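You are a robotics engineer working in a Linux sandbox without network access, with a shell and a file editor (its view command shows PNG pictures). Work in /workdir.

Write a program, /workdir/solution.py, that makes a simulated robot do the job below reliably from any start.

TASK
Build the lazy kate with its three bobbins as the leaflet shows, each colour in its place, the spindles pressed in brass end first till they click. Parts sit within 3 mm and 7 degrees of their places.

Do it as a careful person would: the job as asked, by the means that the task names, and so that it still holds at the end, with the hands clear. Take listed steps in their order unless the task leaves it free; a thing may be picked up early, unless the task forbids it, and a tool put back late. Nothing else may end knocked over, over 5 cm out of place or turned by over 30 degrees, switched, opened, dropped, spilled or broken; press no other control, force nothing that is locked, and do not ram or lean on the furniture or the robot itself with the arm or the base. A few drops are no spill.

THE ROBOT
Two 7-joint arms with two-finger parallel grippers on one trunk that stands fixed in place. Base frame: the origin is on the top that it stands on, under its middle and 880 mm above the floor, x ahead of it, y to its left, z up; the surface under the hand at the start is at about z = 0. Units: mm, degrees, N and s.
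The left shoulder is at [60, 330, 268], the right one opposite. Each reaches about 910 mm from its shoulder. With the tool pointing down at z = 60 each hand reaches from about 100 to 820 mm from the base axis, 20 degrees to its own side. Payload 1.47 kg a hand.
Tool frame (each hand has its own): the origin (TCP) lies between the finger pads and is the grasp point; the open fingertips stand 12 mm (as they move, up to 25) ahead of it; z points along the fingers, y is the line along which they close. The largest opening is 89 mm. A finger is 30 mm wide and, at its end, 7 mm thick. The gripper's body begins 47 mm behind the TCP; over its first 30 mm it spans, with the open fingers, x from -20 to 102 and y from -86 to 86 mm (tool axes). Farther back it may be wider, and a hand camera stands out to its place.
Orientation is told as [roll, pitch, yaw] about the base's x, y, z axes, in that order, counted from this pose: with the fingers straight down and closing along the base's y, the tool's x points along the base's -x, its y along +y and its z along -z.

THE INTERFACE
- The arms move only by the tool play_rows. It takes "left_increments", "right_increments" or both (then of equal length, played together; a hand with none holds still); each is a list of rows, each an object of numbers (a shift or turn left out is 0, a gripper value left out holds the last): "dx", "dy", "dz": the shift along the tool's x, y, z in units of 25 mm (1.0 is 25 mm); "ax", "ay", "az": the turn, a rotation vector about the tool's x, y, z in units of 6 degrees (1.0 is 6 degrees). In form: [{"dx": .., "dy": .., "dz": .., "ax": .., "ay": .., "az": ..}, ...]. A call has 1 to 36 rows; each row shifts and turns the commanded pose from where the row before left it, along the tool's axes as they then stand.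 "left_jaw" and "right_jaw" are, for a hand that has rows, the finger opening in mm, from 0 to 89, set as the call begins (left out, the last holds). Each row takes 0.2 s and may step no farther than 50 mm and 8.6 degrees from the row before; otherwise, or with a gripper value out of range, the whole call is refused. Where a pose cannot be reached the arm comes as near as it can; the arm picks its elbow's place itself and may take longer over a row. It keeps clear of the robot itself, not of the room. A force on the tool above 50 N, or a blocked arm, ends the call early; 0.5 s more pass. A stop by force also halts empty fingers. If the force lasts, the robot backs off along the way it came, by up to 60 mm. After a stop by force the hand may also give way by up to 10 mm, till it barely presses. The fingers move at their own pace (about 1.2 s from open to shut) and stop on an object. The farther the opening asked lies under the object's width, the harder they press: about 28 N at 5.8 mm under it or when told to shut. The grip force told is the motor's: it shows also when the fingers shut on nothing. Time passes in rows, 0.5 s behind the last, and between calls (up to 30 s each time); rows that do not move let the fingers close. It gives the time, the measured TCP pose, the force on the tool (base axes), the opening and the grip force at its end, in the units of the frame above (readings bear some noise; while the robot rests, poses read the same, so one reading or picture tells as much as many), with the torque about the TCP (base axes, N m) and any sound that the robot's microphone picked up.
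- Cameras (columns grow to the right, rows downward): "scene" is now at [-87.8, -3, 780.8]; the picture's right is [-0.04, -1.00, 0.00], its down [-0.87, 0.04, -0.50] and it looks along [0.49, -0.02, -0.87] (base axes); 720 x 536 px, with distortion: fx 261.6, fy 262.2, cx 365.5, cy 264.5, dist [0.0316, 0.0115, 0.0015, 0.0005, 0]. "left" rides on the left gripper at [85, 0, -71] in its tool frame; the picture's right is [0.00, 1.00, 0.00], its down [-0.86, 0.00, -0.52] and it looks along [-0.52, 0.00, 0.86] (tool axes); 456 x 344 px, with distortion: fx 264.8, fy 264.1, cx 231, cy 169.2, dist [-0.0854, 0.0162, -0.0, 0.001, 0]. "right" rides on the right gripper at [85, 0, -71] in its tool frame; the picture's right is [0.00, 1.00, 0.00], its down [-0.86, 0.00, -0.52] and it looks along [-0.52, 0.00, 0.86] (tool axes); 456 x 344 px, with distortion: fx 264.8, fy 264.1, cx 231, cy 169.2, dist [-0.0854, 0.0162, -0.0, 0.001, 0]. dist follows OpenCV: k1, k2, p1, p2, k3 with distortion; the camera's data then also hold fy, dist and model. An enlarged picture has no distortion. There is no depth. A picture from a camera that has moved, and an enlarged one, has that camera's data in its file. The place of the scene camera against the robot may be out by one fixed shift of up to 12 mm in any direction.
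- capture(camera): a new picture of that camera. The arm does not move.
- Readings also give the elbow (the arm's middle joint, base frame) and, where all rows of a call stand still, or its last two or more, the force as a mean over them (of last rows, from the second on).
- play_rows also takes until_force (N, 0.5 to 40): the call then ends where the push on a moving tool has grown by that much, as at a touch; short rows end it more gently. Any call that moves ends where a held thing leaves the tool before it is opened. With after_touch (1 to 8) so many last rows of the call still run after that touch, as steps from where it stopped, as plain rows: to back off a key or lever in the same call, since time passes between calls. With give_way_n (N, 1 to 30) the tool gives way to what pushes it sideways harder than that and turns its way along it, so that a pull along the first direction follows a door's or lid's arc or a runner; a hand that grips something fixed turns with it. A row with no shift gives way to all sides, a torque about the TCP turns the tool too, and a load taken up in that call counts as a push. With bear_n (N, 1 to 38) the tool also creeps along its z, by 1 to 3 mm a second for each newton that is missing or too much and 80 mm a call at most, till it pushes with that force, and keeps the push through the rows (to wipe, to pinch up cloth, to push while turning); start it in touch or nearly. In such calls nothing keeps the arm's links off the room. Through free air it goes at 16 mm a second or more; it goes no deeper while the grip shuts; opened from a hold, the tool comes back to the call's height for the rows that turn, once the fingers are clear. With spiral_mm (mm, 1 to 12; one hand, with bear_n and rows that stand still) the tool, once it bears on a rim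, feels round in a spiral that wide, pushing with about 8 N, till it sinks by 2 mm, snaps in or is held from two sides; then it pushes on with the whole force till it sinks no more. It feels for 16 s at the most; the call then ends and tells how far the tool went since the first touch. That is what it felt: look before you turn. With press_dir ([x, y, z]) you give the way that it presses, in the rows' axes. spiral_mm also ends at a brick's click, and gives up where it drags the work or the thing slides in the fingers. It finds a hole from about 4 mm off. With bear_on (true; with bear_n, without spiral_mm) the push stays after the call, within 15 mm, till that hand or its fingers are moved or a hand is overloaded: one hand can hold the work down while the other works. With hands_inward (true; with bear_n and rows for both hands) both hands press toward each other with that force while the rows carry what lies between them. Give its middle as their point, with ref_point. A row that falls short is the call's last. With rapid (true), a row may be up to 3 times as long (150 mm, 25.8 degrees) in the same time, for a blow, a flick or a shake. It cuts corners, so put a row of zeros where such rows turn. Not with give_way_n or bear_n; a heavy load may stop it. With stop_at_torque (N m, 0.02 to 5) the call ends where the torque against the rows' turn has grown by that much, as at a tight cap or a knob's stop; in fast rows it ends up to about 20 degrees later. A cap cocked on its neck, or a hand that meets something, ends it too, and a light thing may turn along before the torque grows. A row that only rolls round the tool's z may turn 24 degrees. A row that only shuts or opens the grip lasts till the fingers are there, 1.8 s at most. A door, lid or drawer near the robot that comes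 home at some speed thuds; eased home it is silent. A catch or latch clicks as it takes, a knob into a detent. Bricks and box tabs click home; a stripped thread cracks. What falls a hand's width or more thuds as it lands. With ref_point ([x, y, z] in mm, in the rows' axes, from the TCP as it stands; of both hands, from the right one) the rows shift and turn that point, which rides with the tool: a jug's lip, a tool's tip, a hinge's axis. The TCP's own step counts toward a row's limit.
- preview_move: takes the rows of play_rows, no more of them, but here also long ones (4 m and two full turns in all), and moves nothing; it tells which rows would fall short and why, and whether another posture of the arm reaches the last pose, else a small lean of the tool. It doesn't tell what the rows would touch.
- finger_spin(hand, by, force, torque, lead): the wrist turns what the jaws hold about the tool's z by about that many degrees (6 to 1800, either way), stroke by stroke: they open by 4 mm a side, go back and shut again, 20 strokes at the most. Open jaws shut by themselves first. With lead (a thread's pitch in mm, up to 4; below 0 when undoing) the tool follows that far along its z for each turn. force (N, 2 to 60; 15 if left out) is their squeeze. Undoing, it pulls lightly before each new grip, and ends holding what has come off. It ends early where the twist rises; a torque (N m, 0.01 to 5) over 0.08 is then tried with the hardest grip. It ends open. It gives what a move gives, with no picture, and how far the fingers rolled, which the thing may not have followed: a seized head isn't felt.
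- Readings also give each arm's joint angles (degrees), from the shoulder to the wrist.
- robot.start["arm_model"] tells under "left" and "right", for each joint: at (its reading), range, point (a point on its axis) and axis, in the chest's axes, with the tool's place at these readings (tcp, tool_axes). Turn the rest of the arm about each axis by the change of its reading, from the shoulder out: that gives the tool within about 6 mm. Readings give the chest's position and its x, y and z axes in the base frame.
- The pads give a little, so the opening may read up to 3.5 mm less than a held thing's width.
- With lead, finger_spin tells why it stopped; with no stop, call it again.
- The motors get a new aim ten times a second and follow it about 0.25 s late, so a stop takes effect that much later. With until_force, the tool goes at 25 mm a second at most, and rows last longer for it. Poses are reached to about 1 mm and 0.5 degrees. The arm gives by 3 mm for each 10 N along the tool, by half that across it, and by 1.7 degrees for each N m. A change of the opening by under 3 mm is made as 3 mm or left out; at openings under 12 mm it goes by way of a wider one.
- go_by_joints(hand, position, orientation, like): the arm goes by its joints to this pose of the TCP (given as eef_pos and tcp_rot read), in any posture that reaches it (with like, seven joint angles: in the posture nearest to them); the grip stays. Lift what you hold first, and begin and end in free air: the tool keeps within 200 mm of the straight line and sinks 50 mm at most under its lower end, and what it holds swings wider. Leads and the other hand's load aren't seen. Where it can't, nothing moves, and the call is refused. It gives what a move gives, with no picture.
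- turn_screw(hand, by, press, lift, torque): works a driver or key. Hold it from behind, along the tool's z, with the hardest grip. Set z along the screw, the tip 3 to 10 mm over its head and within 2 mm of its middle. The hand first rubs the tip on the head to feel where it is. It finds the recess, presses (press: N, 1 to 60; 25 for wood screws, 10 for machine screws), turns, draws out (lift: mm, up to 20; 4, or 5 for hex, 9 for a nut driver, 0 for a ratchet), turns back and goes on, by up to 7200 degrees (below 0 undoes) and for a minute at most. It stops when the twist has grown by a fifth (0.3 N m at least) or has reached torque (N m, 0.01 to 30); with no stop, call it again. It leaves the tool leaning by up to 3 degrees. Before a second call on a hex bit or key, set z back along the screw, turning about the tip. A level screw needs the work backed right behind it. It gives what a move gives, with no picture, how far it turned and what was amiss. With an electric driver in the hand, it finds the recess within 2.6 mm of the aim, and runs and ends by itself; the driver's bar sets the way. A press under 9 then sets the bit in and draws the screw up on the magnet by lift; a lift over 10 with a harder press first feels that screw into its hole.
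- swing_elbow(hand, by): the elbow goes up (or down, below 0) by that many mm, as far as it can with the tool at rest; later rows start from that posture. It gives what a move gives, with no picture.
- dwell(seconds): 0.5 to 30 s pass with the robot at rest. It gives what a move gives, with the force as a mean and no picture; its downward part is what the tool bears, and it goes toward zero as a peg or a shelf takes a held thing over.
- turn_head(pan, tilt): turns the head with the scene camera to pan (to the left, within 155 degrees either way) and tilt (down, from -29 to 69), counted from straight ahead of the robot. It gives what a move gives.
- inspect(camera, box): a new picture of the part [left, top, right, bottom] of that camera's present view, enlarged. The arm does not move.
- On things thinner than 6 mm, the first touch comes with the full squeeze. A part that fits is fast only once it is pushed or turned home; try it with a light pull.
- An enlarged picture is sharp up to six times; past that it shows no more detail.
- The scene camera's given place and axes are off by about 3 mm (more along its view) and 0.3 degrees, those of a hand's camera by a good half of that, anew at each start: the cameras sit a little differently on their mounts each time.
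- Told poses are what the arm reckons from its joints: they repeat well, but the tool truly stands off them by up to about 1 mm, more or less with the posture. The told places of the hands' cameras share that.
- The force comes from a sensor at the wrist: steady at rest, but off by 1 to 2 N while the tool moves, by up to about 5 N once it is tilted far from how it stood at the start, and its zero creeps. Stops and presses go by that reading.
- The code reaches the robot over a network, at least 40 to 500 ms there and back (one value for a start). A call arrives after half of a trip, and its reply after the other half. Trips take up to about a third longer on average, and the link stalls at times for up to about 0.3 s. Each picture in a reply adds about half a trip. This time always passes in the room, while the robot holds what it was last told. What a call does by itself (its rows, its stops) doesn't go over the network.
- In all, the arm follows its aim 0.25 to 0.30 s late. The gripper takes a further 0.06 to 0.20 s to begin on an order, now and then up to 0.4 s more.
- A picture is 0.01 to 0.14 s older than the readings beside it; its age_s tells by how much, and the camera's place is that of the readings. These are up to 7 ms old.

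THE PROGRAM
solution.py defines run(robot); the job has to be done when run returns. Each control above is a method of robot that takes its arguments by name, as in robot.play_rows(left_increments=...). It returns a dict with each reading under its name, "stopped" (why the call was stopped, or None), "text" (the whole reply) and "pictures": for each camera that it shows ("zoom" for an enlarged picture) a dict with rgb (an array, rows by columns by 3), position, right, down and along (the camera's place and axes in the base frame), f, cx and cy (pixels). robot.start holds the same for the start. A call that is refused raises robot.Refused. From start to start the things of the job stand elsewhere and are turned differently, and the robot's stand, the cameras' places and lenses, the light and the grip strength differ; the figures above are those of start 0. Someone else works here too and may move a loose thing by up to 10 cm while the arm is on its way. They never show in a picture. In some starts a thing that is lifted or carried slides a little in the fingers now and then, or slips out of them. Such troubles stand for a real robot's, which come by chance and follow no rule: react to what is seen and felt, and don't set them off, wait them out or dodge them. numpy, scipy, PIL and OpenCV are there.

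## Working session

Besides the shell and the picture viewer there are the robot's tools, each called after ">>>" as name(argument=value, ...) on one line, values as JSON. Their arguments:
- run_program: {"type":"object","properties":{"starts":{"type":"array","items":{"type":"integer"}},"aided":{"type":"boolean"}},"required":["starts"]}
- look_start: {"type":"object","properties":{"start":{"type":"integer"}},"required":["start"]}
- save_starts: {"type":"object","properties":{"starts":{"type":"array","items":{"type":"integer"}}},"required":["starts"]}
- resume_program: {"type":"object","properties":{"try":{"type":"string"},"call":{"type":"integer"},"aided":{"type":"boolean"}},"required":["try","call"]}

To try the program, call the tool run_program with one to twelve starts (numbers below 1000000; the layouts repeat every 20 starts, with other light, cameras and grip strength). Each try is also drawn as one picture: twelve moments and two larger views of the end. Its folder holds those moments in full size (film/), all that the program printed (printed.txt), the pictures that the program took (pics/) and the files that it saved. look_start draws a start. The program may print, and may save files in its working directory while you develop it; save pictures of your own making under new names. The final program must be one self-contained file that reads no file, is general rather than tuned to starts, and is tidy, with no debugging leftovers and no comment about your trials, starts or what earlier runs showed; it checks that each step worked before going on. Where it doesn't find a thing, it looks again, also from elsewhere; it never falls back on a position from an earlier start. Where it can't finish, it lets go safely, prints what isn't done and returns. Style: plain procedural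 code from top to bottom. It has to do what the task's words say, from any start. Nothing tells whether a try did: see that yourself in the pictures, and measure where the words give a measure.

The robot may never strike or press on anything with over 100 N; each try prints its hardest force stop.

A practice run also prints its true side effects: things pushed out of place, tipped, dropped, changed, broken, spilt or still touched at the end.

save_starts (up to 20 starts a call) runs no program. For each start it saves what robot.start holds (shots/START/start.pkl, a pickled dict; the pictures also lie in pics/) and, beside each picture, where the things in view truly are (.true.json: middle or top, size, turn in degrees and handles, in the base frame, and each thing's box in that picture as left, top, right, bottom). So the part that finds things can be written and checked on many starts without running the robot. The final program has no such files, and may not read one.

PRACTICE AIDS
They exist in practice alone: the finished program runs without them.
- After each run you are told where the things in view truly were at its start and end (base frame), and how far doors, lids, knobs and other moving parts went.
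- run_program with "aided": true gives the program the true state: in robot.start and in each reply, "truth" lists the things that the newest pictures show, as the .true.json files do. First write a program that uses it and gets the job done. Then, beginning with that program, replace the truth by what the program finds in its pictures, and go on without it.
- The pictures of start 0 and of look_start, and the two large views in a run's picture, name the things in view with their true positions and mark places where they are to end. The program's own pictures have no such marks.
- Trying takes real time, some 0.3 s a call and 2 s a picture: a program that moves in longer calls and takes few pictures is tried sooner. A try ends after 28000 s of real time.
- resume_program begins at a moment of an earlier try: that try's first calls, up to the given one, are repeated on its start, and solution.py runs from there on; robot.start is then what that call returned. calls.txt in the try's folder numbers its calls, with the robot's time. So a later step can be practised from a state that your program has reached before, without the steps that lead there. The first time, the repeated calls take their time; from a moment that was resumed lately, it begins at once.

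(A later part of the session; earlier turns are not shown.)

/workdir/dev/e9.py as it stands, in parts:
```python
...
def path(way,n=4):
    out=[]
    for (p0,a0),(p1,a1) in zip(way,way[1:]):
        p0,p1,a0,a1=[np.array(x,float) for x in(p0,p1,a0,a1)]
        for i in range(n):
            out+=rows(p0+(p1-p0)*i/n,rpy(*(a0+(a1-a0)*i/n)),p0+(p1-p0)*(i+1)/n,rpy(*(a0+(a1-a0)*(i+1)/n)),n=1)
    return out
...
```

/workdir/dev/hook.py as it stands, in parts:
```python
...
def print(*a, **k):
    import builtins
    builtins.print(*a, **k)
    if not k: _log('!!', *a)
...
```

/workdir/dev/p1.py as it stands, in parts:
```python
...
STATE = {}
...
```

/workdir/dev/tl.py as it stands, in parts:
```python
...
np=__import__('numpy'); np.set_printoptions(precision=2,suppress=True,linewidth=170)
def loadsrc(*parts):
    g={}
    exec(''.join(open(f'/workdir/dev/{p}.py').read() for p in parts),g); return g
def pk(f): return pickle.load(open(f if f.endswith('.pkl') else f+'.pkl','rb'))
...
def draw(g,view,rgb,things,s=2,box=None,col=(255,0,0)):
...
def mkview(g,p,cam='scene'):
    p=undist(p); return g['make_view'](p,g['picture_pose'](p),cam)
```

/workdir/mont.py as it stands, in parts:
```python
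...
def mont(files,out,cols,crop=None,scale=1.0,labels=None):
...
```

```bash
cd /workdir && ls runs/017_start100 runs/017_start100/pics | head -120; cut -c1-230 runs/017_start100/log.txt | head -150
```

```text
runs/017_start100:
calls.txt
film
film.png
log.txt
pics
printed.txt
rec000.pkl
rec001.pkl
rec002.pkl
rec003.pkl
rec004.pkl
rec005.pkl
rec006.pkl
rec007.pkl
rec008.pkl
rec009.pkl
rec010.pkl
rec011.pkl
rec012.pkl
rec013.pkl
rec014.pkl
rec015.pkl
rec016.pkl
rec017.pkl
rec018.pkl
rec019.pkl
rec020.pkl
rec021.pkl
rec022.pkl
rec023.pkl
rec024.pkl
rec025.pkl
rec026.pkl
rec027.pkl
rec028.pkl
rec029.pkl
rec030.pkl
rec031.pkl
rec032.pkl
rec033.pkl
rec034.pkl
rec035.pkl
rec036.pkl
rec037.pkl
rec038.pkl
rec039.pkl
rec040.pkl
rec041.pkl
rec042.pkl
rec043.pkl
rec044.pkl
rec045.pkl
rec046.pkl
rec047.pkl
rec048.pkl
rec049.pkl
rec050.pkl
rec051.pkl
solution.py

runs/017_start100/pics:
000_left.json
000_left.png
000_right.json
000_right.png
000_scene.json
000_scene.png
001_left.json
001_left.png
003_right.json
003_right.png
007_scene.json
007_scene.png
008_zoom.json
008_zoom.png
010_zoom.json
010_zoom.png
013_zoom.json
013_zoom.png
016_zoom.json
016_zoom.png
021_zoom.json
021_zoom.png
024_zoom.json
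024_zoom.png
026_zoom.json
026_zoom.png
030_zoom.json
030_zoom.png
032_zoom.json
032_zoom.png
033_zoom.json
033_zoom.png
034_zoom.json
034_zoom.png
039_zoom.json
039_zoom.png
048_zoom.json
048_zoom.png
050_zoom.json
050_zoom.png
057_zoom.json
057_zoom.png
058_zoom.json
058_zoom.png
066_zoom.json
066_zoom.png
069_zoom.json
069_zoom.png
071_zoom.json
071_zoom.png
074_zoom.json
074_zoom.png
077_zoom.json
077_zoom.png
079_zoom.json
079_zoom.png
083_zoom.json
083_zoom.png
   #1 t=None capture 
   #2 t=1.7 go_by_joints 
   #3 t=None capture 
   #4 t=4.0 go_by_joints 
   #5 t=5.1 turn_head 
   #6 t=None capture 
   #8 t=10.2 l n=15 p=[243.1 -28.2 176. ] r=[0.1, 0.0, 0.0] F=[-0.2, 0.1, -0.1] w=88.8 
   #10 t=13.0 l n=10 p=[243.9 -27.5 175.5] r=[0.1, -0.1, 80.1] F=[-0.1, 0.0, -0.1] w=88.8 
   #12 t=15.8 l n=10 p=[244.  -27.4 175.9] r=[0.1, -0.1, 160.1] F=[-0.4, -0.1, 0.2] w=88.8 
   #14 t=18.1 l n=7 p=[243.5 -26.8 296.5] r=[0.2, 0.0, 160.0] F=[0.0, -0.4, -0.1] w=88.8 
   #15 t=22.8 go_by_joints 
   #16 t=26.9 r n=13 p=[243.8 -27.6 176.3] r=[0.2, -0.2, 0.0] F=[0.0, -0.1, -0.2] w=88.8 
   #18 t=29.7 r n=10 p=[244.1 -27.8 176.2] r=[0.2, 0.0, -80.3] F=[0.1, -0.1, 0.1] w=88.8 
   #20 t=32.5 r n=10 p=[243.7 -27.7 175.6] r=[-0.1, 0.2, -160.1] F=[-0.2, 0.1, 0.2] w=88.8 
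   #22 t=34.8 r n=7 p=[243.2 -28.3 295.9] r=[-0.1, 0.3, -160.0] F=[0.0, 0.1, 0.2] w=88.8 
   #23 t=39.5 go_by_joints 
learn_room[0] #0 (2.4s): ['teal', 'orange', 'purple'] base [245.4 -35.3  25. ] bias {'scene': array([ 1.7, -8.8,  0. ]), 'left': array([-0.3,  0.1,  0. ]), 'right': array([ 0.3, -0.1,  0. ])} mount [array([0.3, 2.3, 0.9]), array([
survey[1] #24 (10.3s): missing [] odd core teal [533.4 114.2  10.9] tilt 90.0 q=0.55 | err [-0.6 -0.8  0.9] true tilt 90
=== JOB spindle None [265.4  49.7 100. ] t=39.5 wall=110
first_in_reach[2] #27 (0.0s): right [ 433.2 -195.9  130. ] lean,yaw [ 0.1 -0.2  0. ] -61 cost -10.6 open 24 rise None
   #29 t=54.3 r n=10 p=[ 433.1 -195.4  202.7] r=[-0.1, -0.3, -60.7] F=[-0.2, 0.0, 0.4] w=24.0 
   #30 t=55.1 r n=1 p=[ 433.2 -195.9  206. ] r=[0.3, 0.2, -60.7] F=[0.0, 0.2, 0.0] w=24.0 
look_closely[2] #30 (0.0s): spindle  [ 435.6 -195.    94. ] tilt 0.8 q=0.50
first_in_reach[3] #31 (0.0s): right [ 435.8 -195.4  130. ] lean,yaw [ 0.1 -0.1  0. ] -56 cost -15.6 open 24 rise None
   #32 t=56.6 r n=1 p=[ 435.6 -195.8  205.7] r=[0.2, 0.2, -55.9] F=[-0.2, 0.1, -0.1] w=24.0 
   #33 t=60.4 r n=16 g p=[ 435.9 -195.4  130.5] r=[0.2, 0.2, -56.1] F=[0.1, 0.2, 0.0] w=24.0 
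   #34 t=61.8 r n=1 p=[ 435.8 -195.4  130.4] r=[0.2, 0.2, -56.1] F=[-0.4, -0.1, 0.2] w=8.0 
   #35 t=63.6 r n=6 p=[ 436.1 -196.2  205.6] r=[0.2, 0.2, -56.1] F=[-0.2, 0.0, -0.3] w=8.0 
first_in_reach[3] #35 (0.0s): right [265.4  49.7 136.4] lean,yaw [-0.4 -0.4  0. ] -56 cost 3.1 open None rise 0.0
   #37 t=67.5 r n=15 p=[265.5  49.1 172.2] r=[0.1, 0.0, -56.2] F=[-0.1, 0.0, -0.2] w=8.0 
check_grip[3] #37 (0.2s): spindle  [267.1  46.4 133.3] tilt 0.5 q=0.00 grip [-3.1 -0.3 38.9] up [-0.5  0. ]
   #39 t=68.7 r n=1 p=[263.5  52.2 174.7] r=[0.0, -0.3, -56.3] F=[-0.4, -0.1, -0.9] w=8.0 
sight_hole[4] #39 (0.0s): touch=False offset [ 0.4 -0.3  0. ] grip [-3.  -0.  38.9] up [-0.5  0. ]
   #41 t=69.9 r n=2 p=[263.9  51.5 162. ] r=[-0.1, -0.4, -56.2] F=[-0.2, 0.4, -0.2] w=8.0 
   #42 t=70.8 r n=1 p=[264.9  52.6 160.9] r=[-0.1, -0.4, -56.2] F=[-0.1, 0.0, -0.2] w=8.0 
   #43 t=71.6 r n=1 p=[262.7  51.3 161.2] r=[0.2, -0.5, -56.0] F=[-0.6, -0.2, -0.6] w=8.0 
   #44 t=72.5 r n=1 p=[264.7  52.5 160.5] r=[0.1, -0.5, -56.0] F=[-0.1, 0.0, -0.6] w=8.0 
   #45 t=73.9 r n=5 g p=[264.7  53.  152.4] r=[0.1, -0.5, -56.0] F=[-0.5, -0.3, 0.4] w=8.0 stopped in row 4 (right hand): the force on the tool changed by as muc
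check_grip[5] #45 (0.2s): spindle  [266.9  49.4 113.6] tilt 0.2 q=0.00 grip [-3.9 -0.3 38.8] up [-0.7  0.2]
sight_hole[6] #46 (0.0s): touch=True offset [0.6 0.5 0. ] grip [-2.7 -0.2 36.4] up [-0.7  0.2]
   #48 t=75.7 r n=3 p=[264.6  52.3 173.2] r=[0.2, -0.5, -56.0] F=[0.1, 0.1, -0.6] w=8.0 
   #49 t=76.7 r n=2 p=[263.3  51.5 158.4] r=[0.1, -0.5, -56.0] F=[-0.1, 0.2, -0.5] w=8.0 
   #50 t=77.6 r n=1 p=[264.5  51.3 158.2] r=[0.2, -0.5, -56.0] F=[0.0, 0.3, -0.2] w=8.0 
   #51 t=78.5 r n=1 p=[263.8  52.2 158.1] r=[0.3, -1.2, -56.0] F=[-0.2, 0.1, -0.6] w=8.0 
   #52 t=79.3 r n=1 p=[263.8  52.3 158.9] r=[0.1, -0.5, -56.0] F=[-0.2, -0.2, -0.6] w=8.0 
   #53 t=81.1 r n=5 g p=[264.6  51.8 137.5] r=[0.1, -0.5, -56.0] F=[-0.2, -0.2, 1.0] w=8.0 stopped in row 5 (right hand): the force on the tool changed by as muc
check_grip[7] #53 (0.1s): spindle  [268.5  45.9  99. ] tilt 2.5 q=0.00 grip [-6.7 -0.2 38.6] up [2.  0.3]
   #55 t=83.0 r n=4 p=[264.5  51.8 172.4] r=[0.2, -0.5, -56.0] F=[-0.1, 0.0, -0.6] w=8.0 
check_grip[8] #55 (0.2s): spindle  [267.5  47.4 132. ] tilt 0.3 q=0.00 grip [-5.  -0.2 40.5] up [-0.2  0.1]
   #57 t=84.1 r n=1 p=[262.5  53.9 174. ] r=[0.2, -0.5, -56.0] F=[0.0, 0.1, -0.6] w=8.0 
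sight_hole[9] #57 (0.0s): touch=False offset [ 0.5 -0.4  0. ] grip [-4.7 -0.2 40.4] up [-0.2  0.1]
   #59 t=85.4 r n=2 p=[263.3  53.5 161.9] r=[0.1, -0.5, -56.0] F=[-0.4, -0.1, -0.3] w=8.0 
   #60 t=86.9 r n=5 g p=[263.3  54.  152.2] r=[0.1, -0.5, -56.0] F=[-0.6, -0.1, 0.3] w=8.0 stopped in row 4 (right hand): the force on the tool changed by as muc
check_grip[10] #60 (0.2s): spindle  [266.3  48.7 111.4] tilt 0.2 q=0.00 grip [-5.8 -0.6 40.8] up [-0.4  0.2]
   #62 t=88.4 r n=3 p=[263.4  53.5 175.1] r=[0.2, -0.5, -56.0] F=[-0.3, 0.3, -1.0] w=8.0 
check_grip[11] #62 (0.2s): spindle  [266.6  48.3 134. ] tilt 0.1 q=0.00 grip [-5.8 -0.4 41.2] up [-0.5  0.1]
   #64 t=89.6 r n=1 p=[262.   54.5 174.6] r=[0.1, -0.5, -56.0] F=[-0.1, 0.0, -0.5] w=8.0 
sight_hole[12] #64 (0.0s): touch=False offset [ 0.5 -0.3  0. ] grip [-5.8  0.1 41.2] up [-0.5  0.1]
   #66 t=90.8 r n=2 p=[263.5  53.7 162.7] r=[0.1, -0.5, -56.0] F=[-0.4, 0.1, -0.2] w=8.0 
   #67 t=91.7 r n=1 p=[263.4  54.6 163.5] r=[0.2, -0.5, -56.0] F=[-0.2, 0.3, -0.7] w=8.0 
   #68 t=93.2 r n=5 g p=[264.3  54.2 152. ] r=[0.1, -0.5, -56.0] F=[-0.6, -0.3, 0.7] w=8.0 stopped in row 5 (right hand): the force on the tool changed by as muc
check_grip[13] #68 (0.2s): spindle  [267.5  48.8 110.7] tilt 0.2 q=0.00 grip [-5.9 -0.5 41.4] up [-0.5  0.3]
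   #70 t=94.7 r n=3 p=[264.   54.2 175.5] r=[0.2, -0.5, -56.0] F=[-0.1, 0.3, -0.8] w=8.0 
check_grip[14] #70 (0.2s): spindle  [267.5  48.7 133.9] tilt 0.1 q=0.00 grip [-6.2 -0.4 41.7] up [-0.5  0.2]
   #72 t=95.9 r n=1 p=[261.2  55.1 176. ] r=[0.1, -0.5, -56.0] F=[-0.3, 0.0, -0.4] w=8.0 
sight_hole[15] #72 (0.0s): touch=False offset [ 0.4 -0.3  0. ] grip [-5.9  0.4 41.7] up [-0.5  0.2]
   #74 t=97.2 r n=2 p=[259.5  54.1 163.5] r=[0.1, -0.5, -56.0] F=[-0.5, 0.0, -0.1] w=8.0 
   #75 t=98.0 r n=1 p=[260.8  53.8 163.4] r=[0.1, -0.5, -56.0] F=[-0.3, 0.2, -0.3] w=8.0 
   #76 t=99.5 r n=5 g p=[260.6  54.9 151.9] r=[0.1, -0.5, -56.0] F=[-0.5, 0.1, 0.4] w=8.0 stopped in row 5 (right hand): the force on the tool changed by as muc
check_grip[16] #76 (0.2s): spindle  [264.6  49.3 111. ] tilt 0.6 q=0.00 grip [-6.5  0.1 41. ] up [0.1 0.2]
   #78 t=101.1 r n=3 p=[261.1  53.8 174.9] r=[0.2, -0.5, -56.0] F=[-0.4, 0.2, -0.5] w=8.0 
check_grip[17] #78 (0.0s): spindle  [265.2  47.8 133.3] tilt 0.4 q=0.00 grip [-6.9 -0.2 41.7] up [-0.1  0.1]
   #80 t=102.1 r n=1 p=[262.2  54.5 175.6] r=[0.4, -0.1, -56.0] F=[-0.3, 0.2, -0.5] w=8.0 
sight_hole[18] #80 (0.0s): touch=False offset [ 0.6 -0.4  0. ] grip [-6.5  0.3 41.7] up [-0.1  0.1]
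   #82 t=103.3 r n=2 p=[262.2  54.6 164. ] r=[0.4, -0.1, -56.0] F=[-0.2, 0.0, -0.6] w=8.0 
   #83 t=104.2 r n=1 p=[262.1  56.4 163.5] r=[0.4, -0.1, -56.0] F=[-0.1, -0.1, -0.5] w=8.0 
   #84 t=105.0 r n=1 p=[262.2  56.  163.3] r=[0.0, 0.2, -56.0] F=[-0.1, 0.1, -0.6] w=8.0 
   #85 t=106.5 r n=5 g p=[262.3  55.5 151.8] r=[-0.1, 0.2, -56.0] F=[-0.5, -0.2, 0.3] w=8.0 stopped in row 4 (right hand): the force on the tool changed by as muc
check_grip[19] #85 (0.0s): spindle  [265.7  50.  110.5] tilt 0.2 q=0.00 grip [-6.6 -0.2 41.2] up [0.2 0.1]
   #87 t=107.9 r n=3 p=[262.4  55.4 175.5] r=[0.0, 0.2, -56.0] F=[-0.3, -0.1, -0.8] w=8.0 
check_grip[20] #87 (0.2s): spindle  [265.7  50.3 134.4] tilt 0.2 q=0.00 grip [-6.3 -0.2 41.1] up [0.4 0.1]
   #89 t=109.2 r n=1 p=[262.4  54.5 174.7] r=[0.0, 0.2, -56.0] F=[-0.3, 0.0, -0.9] w=8.0 
sight_hole[21] #89 (0.0s): touch=False offset [ 0.4 -0.3  0. ] grip [-6.  -0.1 41.1] up [0.4 0.1]
   #91 t=110.4 r n=2 p=[262.2  52.4 163. ] r=[0.0, 0.2, -56.0] F=[-0.1, 0.0, -0.1] w=8.0 
   #92 t=111.9 r n=5 g p=[262.6  53.  151.9] r=[-0.1, 0.2, -56.0] F=[-0.4, -0.3, 0.4] w=8.0 stopped in row 4 (right hand): the force on the tool changed by as muc
check_grip[22] #92 (0.2s): spindle  [266.3  47.4 110.3] tilt 0.2 q=0.00 grip [-6.8 -0.  41.6] up [0.2 0.1]
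   #94 t=113.4 r n=3 p=[262.6  53.  175.8] r=[0.0, 0.2, -56.0] F=[-0.5, 0.4, -0.5] w=8.0 
!! the spindle doesn't go in
   #95 t=117.5 r n=17 p=[ 288.5 -350.2  204.7] r=[0.0, 0.0, -59.9] F=[-0.5, 0.1, -0.1] w=8.0 
   #96 t=118.4 r n=1 p=[ 289.9 -350.   206.3] r=[0.0, 0.0, -60.5] F=[-0.2, 0.2, -0.6] w=8.0 
   #97 t=122.2 r n=16 g p=[ 290.3 -349.8  128.2] r=[0.0, 0.0, -60.5] F=[-0.2, -0.1, -0.7] w=8.0 
   #98 t=123.4 r n=1 p=[ 290.3 -349.8  128.2] r=[0.0, 0.0, -60.5] F=[0.2, 0.2, 0.0] w=19.5 
   #99 t=126.4 r n=12 p=[ 289.9 -350.6  285.8] r=[0.1, 0.0, -60.5] F=[-0.1, 0.1, 0.0] w=19.5 
put_down[23] #94 (0.1s): None
   #100 t=127.2 r n=1 p=[ 289.6 -350.8  295.2] r=[0.1, 0.0, -60.5] F=[-0.2, 0.0, 0.0] w=19.5 
   #101 t=129.2 go_by_joints 
survey[23] #101 (6.7s): missing [] odd core teal [533.4 114.2  10.9] tilt 90.0 q=0.55 | err [-0.6 -0.8  0.9] true tilt 90; spindle  [ 235.7 -284.7   16. ] tilt 90.0 q=0.36
first_in_reach[24] #104 (0.0s): right [ 433.7 -240.7  130. ] lean,yaw [ 0.1 -0.1  0. ] -61 cost -10.6 open 24 rise None
   #106 t=139.0 r n=9 p=[ 434.6 -241.7  204.8] r=[-0.1, -0.4, -60.9] F=[0.0, 0.0, 0.2] w=23.5 
look_closely[24] #106 (0.0s): spindle  [ 435.3 -240.1   94. ] tilt 0.7 q=0.50
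first_in_reach[25] #107 (0.0s): right [ 435.5 -240.5  130. ] lean,yaw [ 0.1 -0.1  0. ] -57 cost -15.6 open 24 rise None
   #108 t=140.3 r n=1 p=[ 436.8 -241.5  205.1] r=[0.0, -0.3, -57.2] F=[0.1, 0.1, -0.1] w=23.5 
   #109 t=141.2 r n=1 p=[ 434.5 -241.   204.9] r=[0.3, 0.1, -56.7] F=[-0.2, 0.3, 0.1] w=23.5 
   #110 t=145.0 r n=16 g p=[ 435.4 -240.9  129.4] r=[0.3, 0.1, -56.7] F=[-0.1, 0.1, 0.0] w=23.5 
   #111 t=146.4 r n=1 p=[ 435.4 -240.9  129.4] r=[0.3, 0.1, -56.7] F=[-0.3, 0.2, 0.2] w=8.0 
   #112 t=148.4 r n=6 p=[ 434.7 -241.   205.2] r=[0.1, 0.2, -56.7] F=[-0.1, 0.5, -0.6] w=8.0 
first_in_reach[25] #112 (0.0s): right [265.3  49.3 135.4] lean,yaw [-0.4 -0.5  0. ] -57 cost 3.0 open None rise 0.0
   #114 t=152.4 r n=16 p=[264.5  48.2 169.7] r=[0.2, -0.5, -56.7] F=[0.2, 0.0, -0.3] w=8.0 
check_grip[25] #114 (0.2s): spindle  [265.9  45.5 132.8] tilt 0.3 q=0.00 grip [-2.7 -0.5 37. ] up [-0.6 -0.1]
   #116 t=153.7 r n=1 p=[263.4  51.8 171. ] r=[-0.1, -0.5, -56.8] F=[-0.2, -0.3, -0.7] w=8.0 
sight_hole[26] #116 (0.0s): touch=False offset [ 0.5 -0.3  0. ] grip [-2.5 -0.2 37. ] up [-0.6 -0.1]
   #118 t=154.9 r n=2 p=[263.   51.3 159.5] r=[-0.1, -0.5, -56.7] F=[0.1, 0.2, -0.5] w=8.0 
   #119 t=155.8 r n=1 p=[264.8  51.3 159. ] r=[-0.1, -0.5, -56.7] F=[0.0, -0.2, -0.6] w=8.0 
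   #120 t=156.6 r n=1 p=[265.   52.3 159. ] r=[-0.1, -0.5, -56.7] F=[-0.1, -0.2, -0.5] w=8.0 
   #121 t=157.6 r n=1 p=[264.   51.7 159.4] r=[-0.2, -0.8, -57.1] F=[-0.4, 0.3, -0.3] w=8.0 
   #122 t=159.6 r n=5 g p=[264.3  52.2 136.7] r=[-0.2, -0.8, -57.0] F=[0.3, 0.1, 0.6] w=8.0 stopped in row 5 (right hand): the force on the tool changed by as muc
check_grip[27] #122 (0.2s): spindle  [267.7  46.5  99.4] tilt 2.8 q=0.00 grip [-6.1 -0.2 37.4] up [2.  0.1]
   #124 t=161.3 r n=4 p=[265.1  51.7 170.9] r=[-0.2, -0.7, -57.0] F=[0.1, 0.2, -0.6] w=8.0 
check_grip[28] #124 (0.2s): spindle  [267.6  47.3 132.3] tilt 0.5 q=0.00 grip [-4.6 -0.2 38.7] up [-0.2 -0.1]
   #126 t=162.4 r n=1 p=[262.9  53.3 172.6] r=[0.2, -0.1, -56.7] F=[-0.3, -0.2, -0.7] w=8.0 
sight_hole[29] #126 (0.0s): touch=False offset [ 0.4 -0.6  0. ] grip [-4.3 -0.2 38.7] up [-0.2 -0.1]
   #128 t=163.7 r n=2 p=[264.3  51.7 160. ] r=[0.2, -0.1, -56.8] F=[-0.3, 0.6, -0.3] w=8.0 
   #129 t=164.5 r n=1 p=[263.2  53.7 160.7] r=[-0.2, 0.2, -56.8] F=[0.1, 0.3, -0.4] w=8.0 
   #130 t=165.3 r n=1 p=[262.7  53.  160.7] r=[-0.1, -0.5, -57.2] F=[0.2, 0.5, -0.6] w=8.0 
   #131 t=166.2 r n=1 p=[263.9  53.2 161.5] r=[-0.1, -0.5, -57.3] F=[0.1, 0.3, -0.3] w=8.0 
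   #132 t=168.2 r n=5 g p=[263.8  51.8 136.6] r=[0.2, -0.2, -56.7] F=[-0.3, 0.4, 0.8] w=8.0 stopped in row 5 (right hand): the force on the tool changed by as muc
check_grip[30] #132 (0.2s): spindle  [268.   45.3  98.4] tilt 2.6 q=0.00 grip [-7.7 -0.2 38.2] up [2.4 0.1]
   #134 t=169.9 r n=4 p=[263.7  52.4 172. ] r=[-0.2, 0.1, -56.7] F=[0.0, 0.1, -0.4] w=8.0 
check_grip[31] #134 (0.2s): spindle  [266.2  47.9 132.9] tilt 0.4 q=0.00 grip [-5.2 -0.3 39.1] up [ 0.5 -0.1]
   #136 t=171.1 r n=1 p=[262.8  54.  173.5] r=[-0.4, 0.8, -56.7] F=[0.1, 0.2, -0.6] w=8.0 
sight_hole[32] #136 (0.0s): touch=False offset [ 0.6 -0.3  0. ] grip [-4.5  0.3 39.1] up [ 0.5 -0.1]
   #138 t=172.3 r n=2 p=[263.3  52.6 160.8] r=[-0.4, 0.8, -56.7] F=[0.0, 0.2, -0.4] w=8.0 
   #139 t=173.1 r n=1 p=[263.6  52.6 161.3] r=[0.1, 0.5, -56.7] F=[-0.5, 0.5, -0.5] w=8.0 
   #140 t=174.6 r n=5 g p=[263.6  53.  151. ] r=[-0.1, 0.5, -56.7] F=[-0.7, 0.0, 0.5] w=8.0 stopped in row 4 (right hand): the force on the tool changed by as muc
check_grip[33] #140 (0.2s): spindle  [266.9  48.3 110.9] tilt 0.2 q=0.00 grip [-6.   0.2 40. ] up [0.5 0.1]
   #142 t=176.1 r n=3 p=[264.1  53.3 175.1] r=[0.1, 0.5, -56.7] F=[0.0, 0.2, -0.3] w=8.0 
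check_grip[34] #142 (0.2s): spindle  [267.4  47.9 133.8] tilt 0.1 q=0.00 grip [-6.7 -0.3 41.3] up [0.4 0.1]
   #144 t=177.3 r n=1 p=[261.6  55.5 175.1] r=[0.0, 0.5, -56.7] F=[-0.3, 0.2, -0.6] w=8.0 
sight_hole[35] #144 (0.0s): touch=False offset [ 0.6 -0.4  0. ] grip [-6.7  0.1 41.3] up [0.4 0.1]
   #146 t=178.6 r n=2 p=[263.5  54.2 163.5] r=[0.0, 0.5, -56.7] F=[-0.1, 0.1, -0.4] w=8.0 
   #147 t=180.2 r n=5 g p=[263.9  54.  150.9] r=[-0.1, 0.4, -56.7] F=[-0.6, -0.3, 0.1] w=8.0 stopped in row 5 (right hand): the force on the tool changed by as muc
check_grip[36] #147 (0.2s): spindle  [267.4  48.4 109.7] tilt 0.6 q=0.00 grip [-6.9 -0.1 41.1] up [0.9 0.3]
   #149 t=181.8 r n=3 p=[263.5  54.5 175.6] r=[0.0, 0.5, -56.7] F=[0.0, 0.3, -0.6] w=8.0 
check_grip[37] #149 (0.2s): spindle  [267.2  48.6 134.2] tilt 0.3 q=0.00 grip [-7.4 -0.2 41.3] up [0.8 0. ]
   #151 t=183.0 r n=1 p=[261.4  56.4 175.8] r=[0.3, 0.9, -56.7] F=[-0.3, 0.2, -0.4] w=8.0 
sight_hole[38] #151 (0.0s): touch=False offset [ 0.6 -0.7  0. ] grip [-7.4 -0.3 41.3] up [0.8 0. ]
   #153 t=184.2 r n=2 p=[260.5  55.5 163.7] r=[0.3, 0.9, -56.7] F=[-0.3, 0.1, -0.3] w=8.0 
   #154 t=185.0 r n=1 p=[261.7  54.5 163.3] r=[0.0, 0.5, -56.7] F=[-0.2, 0.3, -0.5] w=8.0 
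   #155 t=185.9 r n=1 p=[260.6  54.8 163.3] r=[0.3, 1.0, -56.7] F=[-0.2, 0.2, -0.5] w=8.0 
   #156 t=187.4 r n=5 g p=[260.7  54.9 150.9] r=[0.2, 1.0, -56.7] F=[-0.8, 0.1, 0.7] w=8.0 stopped in row 5 (right hand): the force on the tool changed by as muc
```

```bash
cd /workdir && cat runs/017_start100/calls.txt | head -60 | cut -c1-140; ls runs/017_start100/pics | tail -70 | tr '\n' ' '; cat mont.py
```

```text
1 0.1 s capture
2 1.7 s go_by_joints
3 1.8 s capture
4 4.0 s go_by_joints
5 5.1 s turn_head
6 5.2 s capture
7 5.4 s inspect
8 10.2 s play_rows
9 10.3 s inspect
10 13.0 s play_rows
11 13.1 s inspect
12 15.8 s play_rows
13 15.9 s inspect
14 18.1 s play_rows
15 22.8 s go_by_joints
16 26.9 s play_rows
17 26.9 s inspect
18 29.7 s play_rows
19 29.8 s inspect
20 32.5 s play_rows
21 32.6 s inspect
22 34.8 s play_rows
23 39.5 s go_by_joints
24 40.3 s inspect
25 40.6 s inspect
26 40.8 s inspect
27 41.0 s inspect
28 51.6 s preview_move
29 54.3 s play_rows
30 55.1 s play_rows
31 55.2 s inspect
32 56.6 s play_rows
33 60.4 s play_rows
34 61.8 s play_rows
35 63.6 s play_rows
36 63.8 s preview_move
37 67.5 s play_rows
38 67.5 s inspect
39 68.7 s play_rows
40 68.8 s inspect
41 69.9 s play_rows
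42 70.8 s play_rows
43 71.6 s play_rows
44 72.5 s play_rows
45 73.9 s play_rows
46 74.0 s inspect
47 74.3 s inspect
48 75.7 s play_rows
49 76.7 s play_rows
50 77.6 s play_rows
51 78.5 s play_rows
52 79.3 s play_rows
53 81.1 s play_rows
54 81.3 s inspect
55 83.0 s play_rows
56 83.1 s inspect
57 84.1 s play_rows
58 84.3 s inspect
59 85.4 s play_rows
60 86.9 s play_rows
157_zoom.json 157_zoom.png 159_zoom.json 159_zoom.png 162_zoom.json 162_zoom.png 166_zoom.json 166_zoom.png 168_zoom.json 168_zoom.png 170_zoom.json 170_zoom.png 174_zoom.json 174_zoom.png 176_zoom.json 176_zoom.png 178_zoom.json 178_zoom.png 183_zoom.json 183_zoom.png 185_zoom.json 185_zoom.png 188_zoom.json 188_zoom.png 194_zoom.json 194_zoom.png 196_zoom.json 196_zoom.png 198_zoom.json 198_zoom.png 205_zoom.json 205_zoom.png 214_zoom.json 214_zoom.png 215_zoom.json 215_zoom.png 216_zoom.json 216_zoom.png 217_zoom.json 217_zoom.png 219_zoom.json 219_zoom.png 220_zoom.json 220_zoom.png 221_zoom.json 221_zoom.png 222_zoom.json 222_zoom.png 223_zoom.json 223_zoom.png 224_zoom.json 224_zoom.png 225_zoom.json 225_zoom.png 226_zoom.json 226_zoom.png 227_zoom.json 227_zoom.png 228_zoom.json 228_zoom.png 229_zoom.json 229_zoom.png 230_zoom.json 230_zoom.png 231_zoom.json 231_zoom.png 232_zoom.json 232_zoom.png 233_zoom.json 233_zoom.png import sys
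from PIL import Image, ImageDraw
def mont(files,out,cols,crop=None,scale=1.0,labels=None):
    ims=[Image.open(f).convert('RGB') if isinstance(f,str) else Image.fromarray(f) for f in files]
    if crop: ims=[i.crop(crop) for i in ims]
    if scale!=1: ims=[i.resize((int(i.width*scale),int(i.height*scale)),Image.LANCZOS) for i in ims]
    w=max(i.width for i in ims);h=max(i.height for i in ims)
    rows=(len(ims)+cols-1)//cols
    M=Image.new('RGB',(w*cols,h*rows))
    for k,i in enumerate(ims):
        M.paste(i,((k%cols)*w,(k//cols)*h))
        lab=labels[k] if labels else (files[k][-28:] if isinstance(files[k],str) else str(k))
        d=ImageDraw.Draw(M); d.rectangle([(k%cols)*w,(k//cols)*h,(k%cols)*w+6*len(lab)+4,(k//cols)*h+11],fill=(0,0,0)); d.text(((k%cols)*w+2,(k//cols)*h),lab,fill=(255,255,0))
    M.save(out)
if __name__=='__main__':
    mont(sys.argv[4:],sys.argv[1],int(sys.argv[2]),scale=float(sys.argv[3]))
```

```bash
cd /workdir && grep -c inspect runs/017_start100/calls.txt; ls runs/017_start100/pics/*zoom.png | wc -l; cat runs/017_start100/pics/048_zoom.json; cat > dev/rl.py <<'E'
# record loader: rebuilds STATE and views for a record of a run
from tl import *
import copy
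def zooms(run):
    calls=[int(l.split()[0]) for l in open(f'{run}/calls.txt') if 'inspect' in l]
    files=sorted(glob.glob(f'{run}/pics/*_zoom.png'),key=lambda f:int(os.path.basename(f).split('_')[0]))
    return dict(zip(calls,files))
def load(g,run,i):
    r=pk(f'{run}/rec{i:03d}')
    a,S,rd=copy.deepcopy(r['snap']); g['STATE'].clear(); g['STATE'].update(S); g['STATE']['reading']=rd
    g['STATE']['clutter']=np.zeros(g['CELLS'],np.float32)
    if S['fixtures']: g['lay_floor']()
    Z=zooms(run); V=[]
    for n,cam,meta,truth in r['pics']:
        p=dict(meta)
        if 'rgb' not in p: p['rgb']=np.array(Image.open(Z[n]).convert('RGB'))
        v=mkview(g,p,cam); v['rgb']=p['rgb']; v['truth']=truth; v['n']=n; V.append(v)
    return r,a,V
E
cat > dev/u1.py <<'E'
from rl import *
g=loadsrc('p1','p2','p3','p4','p5'); run='/workdir/runs/017_start100'
ims=[]
for i in (3,4,5,7):
    r,a,V=load(g,run,i); S=g['STATE']; h=a[0]; tool=g['tool_pose'](h)
    nominal=g['compose'](tool,(np.array([0,0,36.]),S['held'][h]['grip'][1]))
    after=g['compose'](tool,r['after'][1][h]['grip'])
    v=V[0]; print(v['rgb'].shape, v['lens'][0,0], S['held'][h]['grip'][0])
    im=draw(g,v,v['rgb'],[dict(kind='spindle',pose=nominal),S['fixtures']['base']],s=1)
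    ims.append(im)
mont(ims,'/workdir/m1.png',2)
E
cd dev && python3 u1.py
```

```text
76
76
{"position": [217.3, 119.7, 242.8], "right": [0.8319, 0.555, 0.0028], "down": [0.4739, -0.7128, 0.5172], "along": [0.289, -0.4289, -0.8558], "f": 371.3, "cx": 223.1, "cy": 82.3, "age_s": 0.023}(347, 456, 3) 371.3 [ 0.32 -0.09 36.4 ]
(347, 456, 3) 1540.8 [-3.12 -0.29 38.85]
(347, 456, 3) 377.7 [-3.   -0.05 38.85]
(347, 456, 3) 377.9 [-2.73 -0.22 36.43]
```

View /workdir/m1.png

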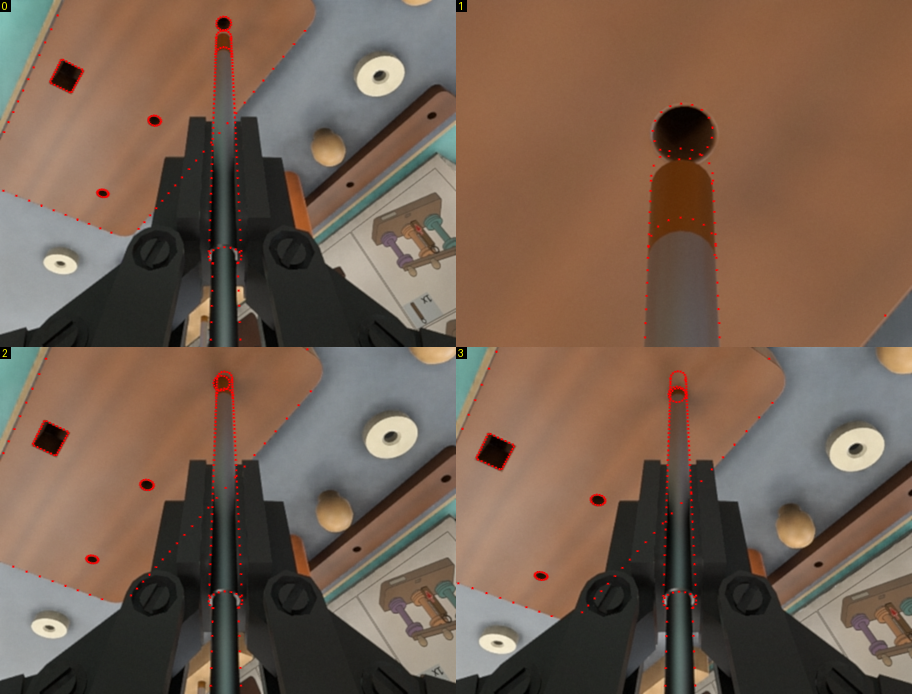

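```bash
cd /workdir && grep -v '^   #' runs/017_start100/log.txt | cut -c1-260 | tail -22; echo; grep -v '^   #' runs/017_start115/log.txt | cut -c1-260 | grep -v 'check_grip\|sight_hole' | head -40; nproc; free -g
```

```text
sight_hole[44] #170 (0.0s): touch=False offset [ 0.5 -0.5  0. ] grip [-6.4  0.  40.4] up [2.  0.2]
check_grip[45] #176 (0.2s): spindle  [265.9  48.1 110.1] tilt 0.8 q=0.00 grip [-6.3 -0.1 39.8] up [2.7 0.1]
!! the spindle doesn't go in
put_down[46] #178 (0.1s): None
survey[46] #184 (8.3s): missing [] odd core teal [533.4 114.2  10.9] tilt 90.0 q=0.55 | err [-0.6 -0.8  0.9] true tilt 90; spindle  [ 235.7 -284.7   16. ] tilt 90.0 q=0.36; spindle  [389.1 -62.5  16. ] tilt 90.0 q=0.41
first_in_reach[47] #187 (0.0s): raised
!! the hand finds no room or doesn't reach
survey[47] #187 (0.6s): missing [] odd core teal [533.4 114.2  10.9] tilt 90.0 q=0.55 | err [-0.6 -0.8  0.9] true tilt 90; spindle  [ 235.7 -284.7   16. ] tilt 90.0 q=0.36; spindle  [389.1 -62.5  16. ] tilt 90.0 q=0.41
first_in_reach[48] #190 (0.0s): raised
!! the hand finds no room or doesn't reach
survey[48] #190 (0.6s): missing [] odd core teal [533.4 114.2  10.9] tilt 90.0 q=0.55 | err [-0.6 -0.8  0.9] true tilt 90; spindle  [ 235.7 -284.7   16. ] tilt 90.0 q=0.36; spindle  [389.1 -62.5  16. ] tilt 90.0 q=0.41
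first_in_reach[49] #193 (0.0s): raised
!! the hand finds no room or doesn't reach
survey[49] #193 (0.6s): missing [] odd core teal [533.4 114.2  10.9] tilt 90.0 q=0.55 | err [-0.6 -0.8  0.9] true tilt 90; spindle  [ 235.7 -284.7   16. ] tilt 90.0 q=0.36; spindle  [389.1 -62.5  16. ] tilt 90.0 q=0.41
first_in_reach[50] #196 (0.0s): raised
!! the hand finds no room or doesn't reach
survey[50] #196 (0.6s): missing [] odd core teal [533.4 114.2  10.9] tilt 90.0 q=0.55 | err [-0.6 -0.8  0.9] true tilt 90; spindle  [ 235.7 -284.7   16. ] tilt 90.0 q=0.36; spindle  [389.1 -62.5  16. ] tilt 90.0 q=0.41
first_in_reach[51] #199 (0.0s): raised
!! the hand finds no room or doesn't reach
survey[51] #199 (0.6s): missing [] odd core teal [533.4 114.2  10.9] tilt 90.0 q=0.55 | err [-0.6 -0.8  0.9] true tilt 90; spindle  [ 235.7 -284.7   16. ] tilt 90.0 q=0.36; spindle  [389.1 -62.5  16. ] tilt 90.0 q=0.41
!! Not built in: spindle, spindle, spindle, pad, pad, pad, teal pulley, orange pulley, purple pulley, teal core, orange core, purple core, teal disc, orange disc, purple disc, bar, knob, knob, knob, post
END 220.3 wall=702

learn_room[0] #0 (2.5s): ['teal', 'orange', 'purple'] base [244.7 -34.6  25. ] bias {'scene': array([-6.3,  2.8,  0. ]), 'left': array([0.7, 0.6, 0. ]), 'right': array([-0.7, -0.6,  0. ])} mount [array([-0.7,  0.4,  4.7]), array([ 0.2, -0.1,  4.1])]
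survey[1] #26 (10.3s): missing [] odd knob  [532.2 105.9  11.7] tilt 93.8 q=0.71 | err [-3.8 -2.1  0.7] true tilt 89
=== JOB spindle None [264.5  50.4 100. ] t=43.9 wall=115
first_in_reach[2] #29 (0.0s): right [ 431.  -193.7  130. ] lean,yaw [ 0.1 -0.1  0. ] -60 cost -10.7 open 24 rise None
look_closely[2] #31 (0.0s): spindle  [ 435.2 -194.2   94. ] tilt 0.7 q=0.51
first_in_reach[3] #32 (0.0s): right [ 435.4 -194.5  130. ] lean,yaw [ 0.1 -0.1  0. ] -60 cost -15.8 open 24 rise None
first_in_reach[3] #36 (0.0s): right [263.9  50.2 134.7] lean,yaw [-0.6 -0.4  0. ] -60 cost 3.0 open None rise 0.0
!! the spindle doesn't go in
put_down[21] #97 (0.1s): None
survey[21] #103 (6.3s): missing [] odd knob  [532.2 105.9  11.7] tilt 93.8 q=0.71 | err [-3.8 -2.1  0.7] true tilt 89; spindle  [387.5 -33.1  16. ] tilt 90.0 q=0.44
first_in_reach[22] #106 (0.0s): left [390.1 -38.6  38. ] lean,yaw [ 0. -0.  0.] 116 cost 31.1 open 16 rise None
look_closely[22] #108 (1.3s): spindle  [390.3 -33.9  16. ] tilt 90.0 q=0.42
first_in_reach[23] #110 (0.0s): raised
!! the hand finds no room or doesn't reach
survey[23] #112 (0.6s): missing [] odd knob  [532.2 105.9  11.7] tilt 93.8 q=0.71 | err [-3.8 -2.1  0.7] true tilt 89; spindle  [390.3 -33.9  16. ] tilt 90.0 q=0.42
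first_in_reach[24] #115 (0.0s): raised
!! the hand finds no room or doesn't reach
survey[24] #115 (0.6s): missing [] odd knob  [532.2 105.9  11.7] tilt 93.8 q=0.71 | err [-3.8 -2.1  0.7] true tilt 89; spindle  [390.3 -33.9  16. ] tilt 90.0 q=0.42
first_in_reach[25] #118 (0.0s): raised
!! the hand finds no room or doesn't reach
survey[25] #118 (0.6s): missing [] odd knob  [532.2 105.9  11.7] tilt 93.8 q=0.71 | err [-3.8 -2.1  0.7] true tilt 89; spindle  [390.3 -33.9  16. ] tilt 90.0 q=0.42
first_in_reach[26] #121 (0.0s): raised
!! the hand finds no room or doesn't reach
survey[26] #121 (0.6s): missing [] odd knob  [532.2 105.9  11.7] tilt 93.8 q=0.71 | err [-3.8 -2.1  0.7] true tilt 89; spindle  [390.3 -33.9  16. ] tilt 90.0 q=0.42
first_in_reach[27] #124 (0.0s): raised
!! the hand finds no room or doesn't reach
survey[27] #124 (0.6s): missing [] odd knob  [532.2 105.9  11.7] tilt 93.8 q=0.71 | err [-3.8 -2.1  0.7] true tilt 89; spindle  [390.3 -33.9  16. ] tilt 90.0 q=0.42
first_in_reach[28] #127 (0.0s): raised
!! the hand finds no room or doesn't reach
survey[28] #127 (0.6s): missing [] odd knob  [532.2 105.9  11.7] tilt 93.8 q=0.71 | err [-3.8 -2.1  0.7] true tilt 89; spindle  [390.3 -33.9  16. ] tilt 90.0 q=0.42
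!! Not built in: spindle, spindle, spindle, pad, pad, pad, teal pulley, orange pulley, purple pulley, teal core, orange core, purple core, teal disc, orange disc, purple disc, bar, knob, knob, knob, post
END 166.8 wall=474
2
               total        used        free      shared  buff/cache   available
Mem:               3           0           3           0           0           3
Swap:              0           0           0
```

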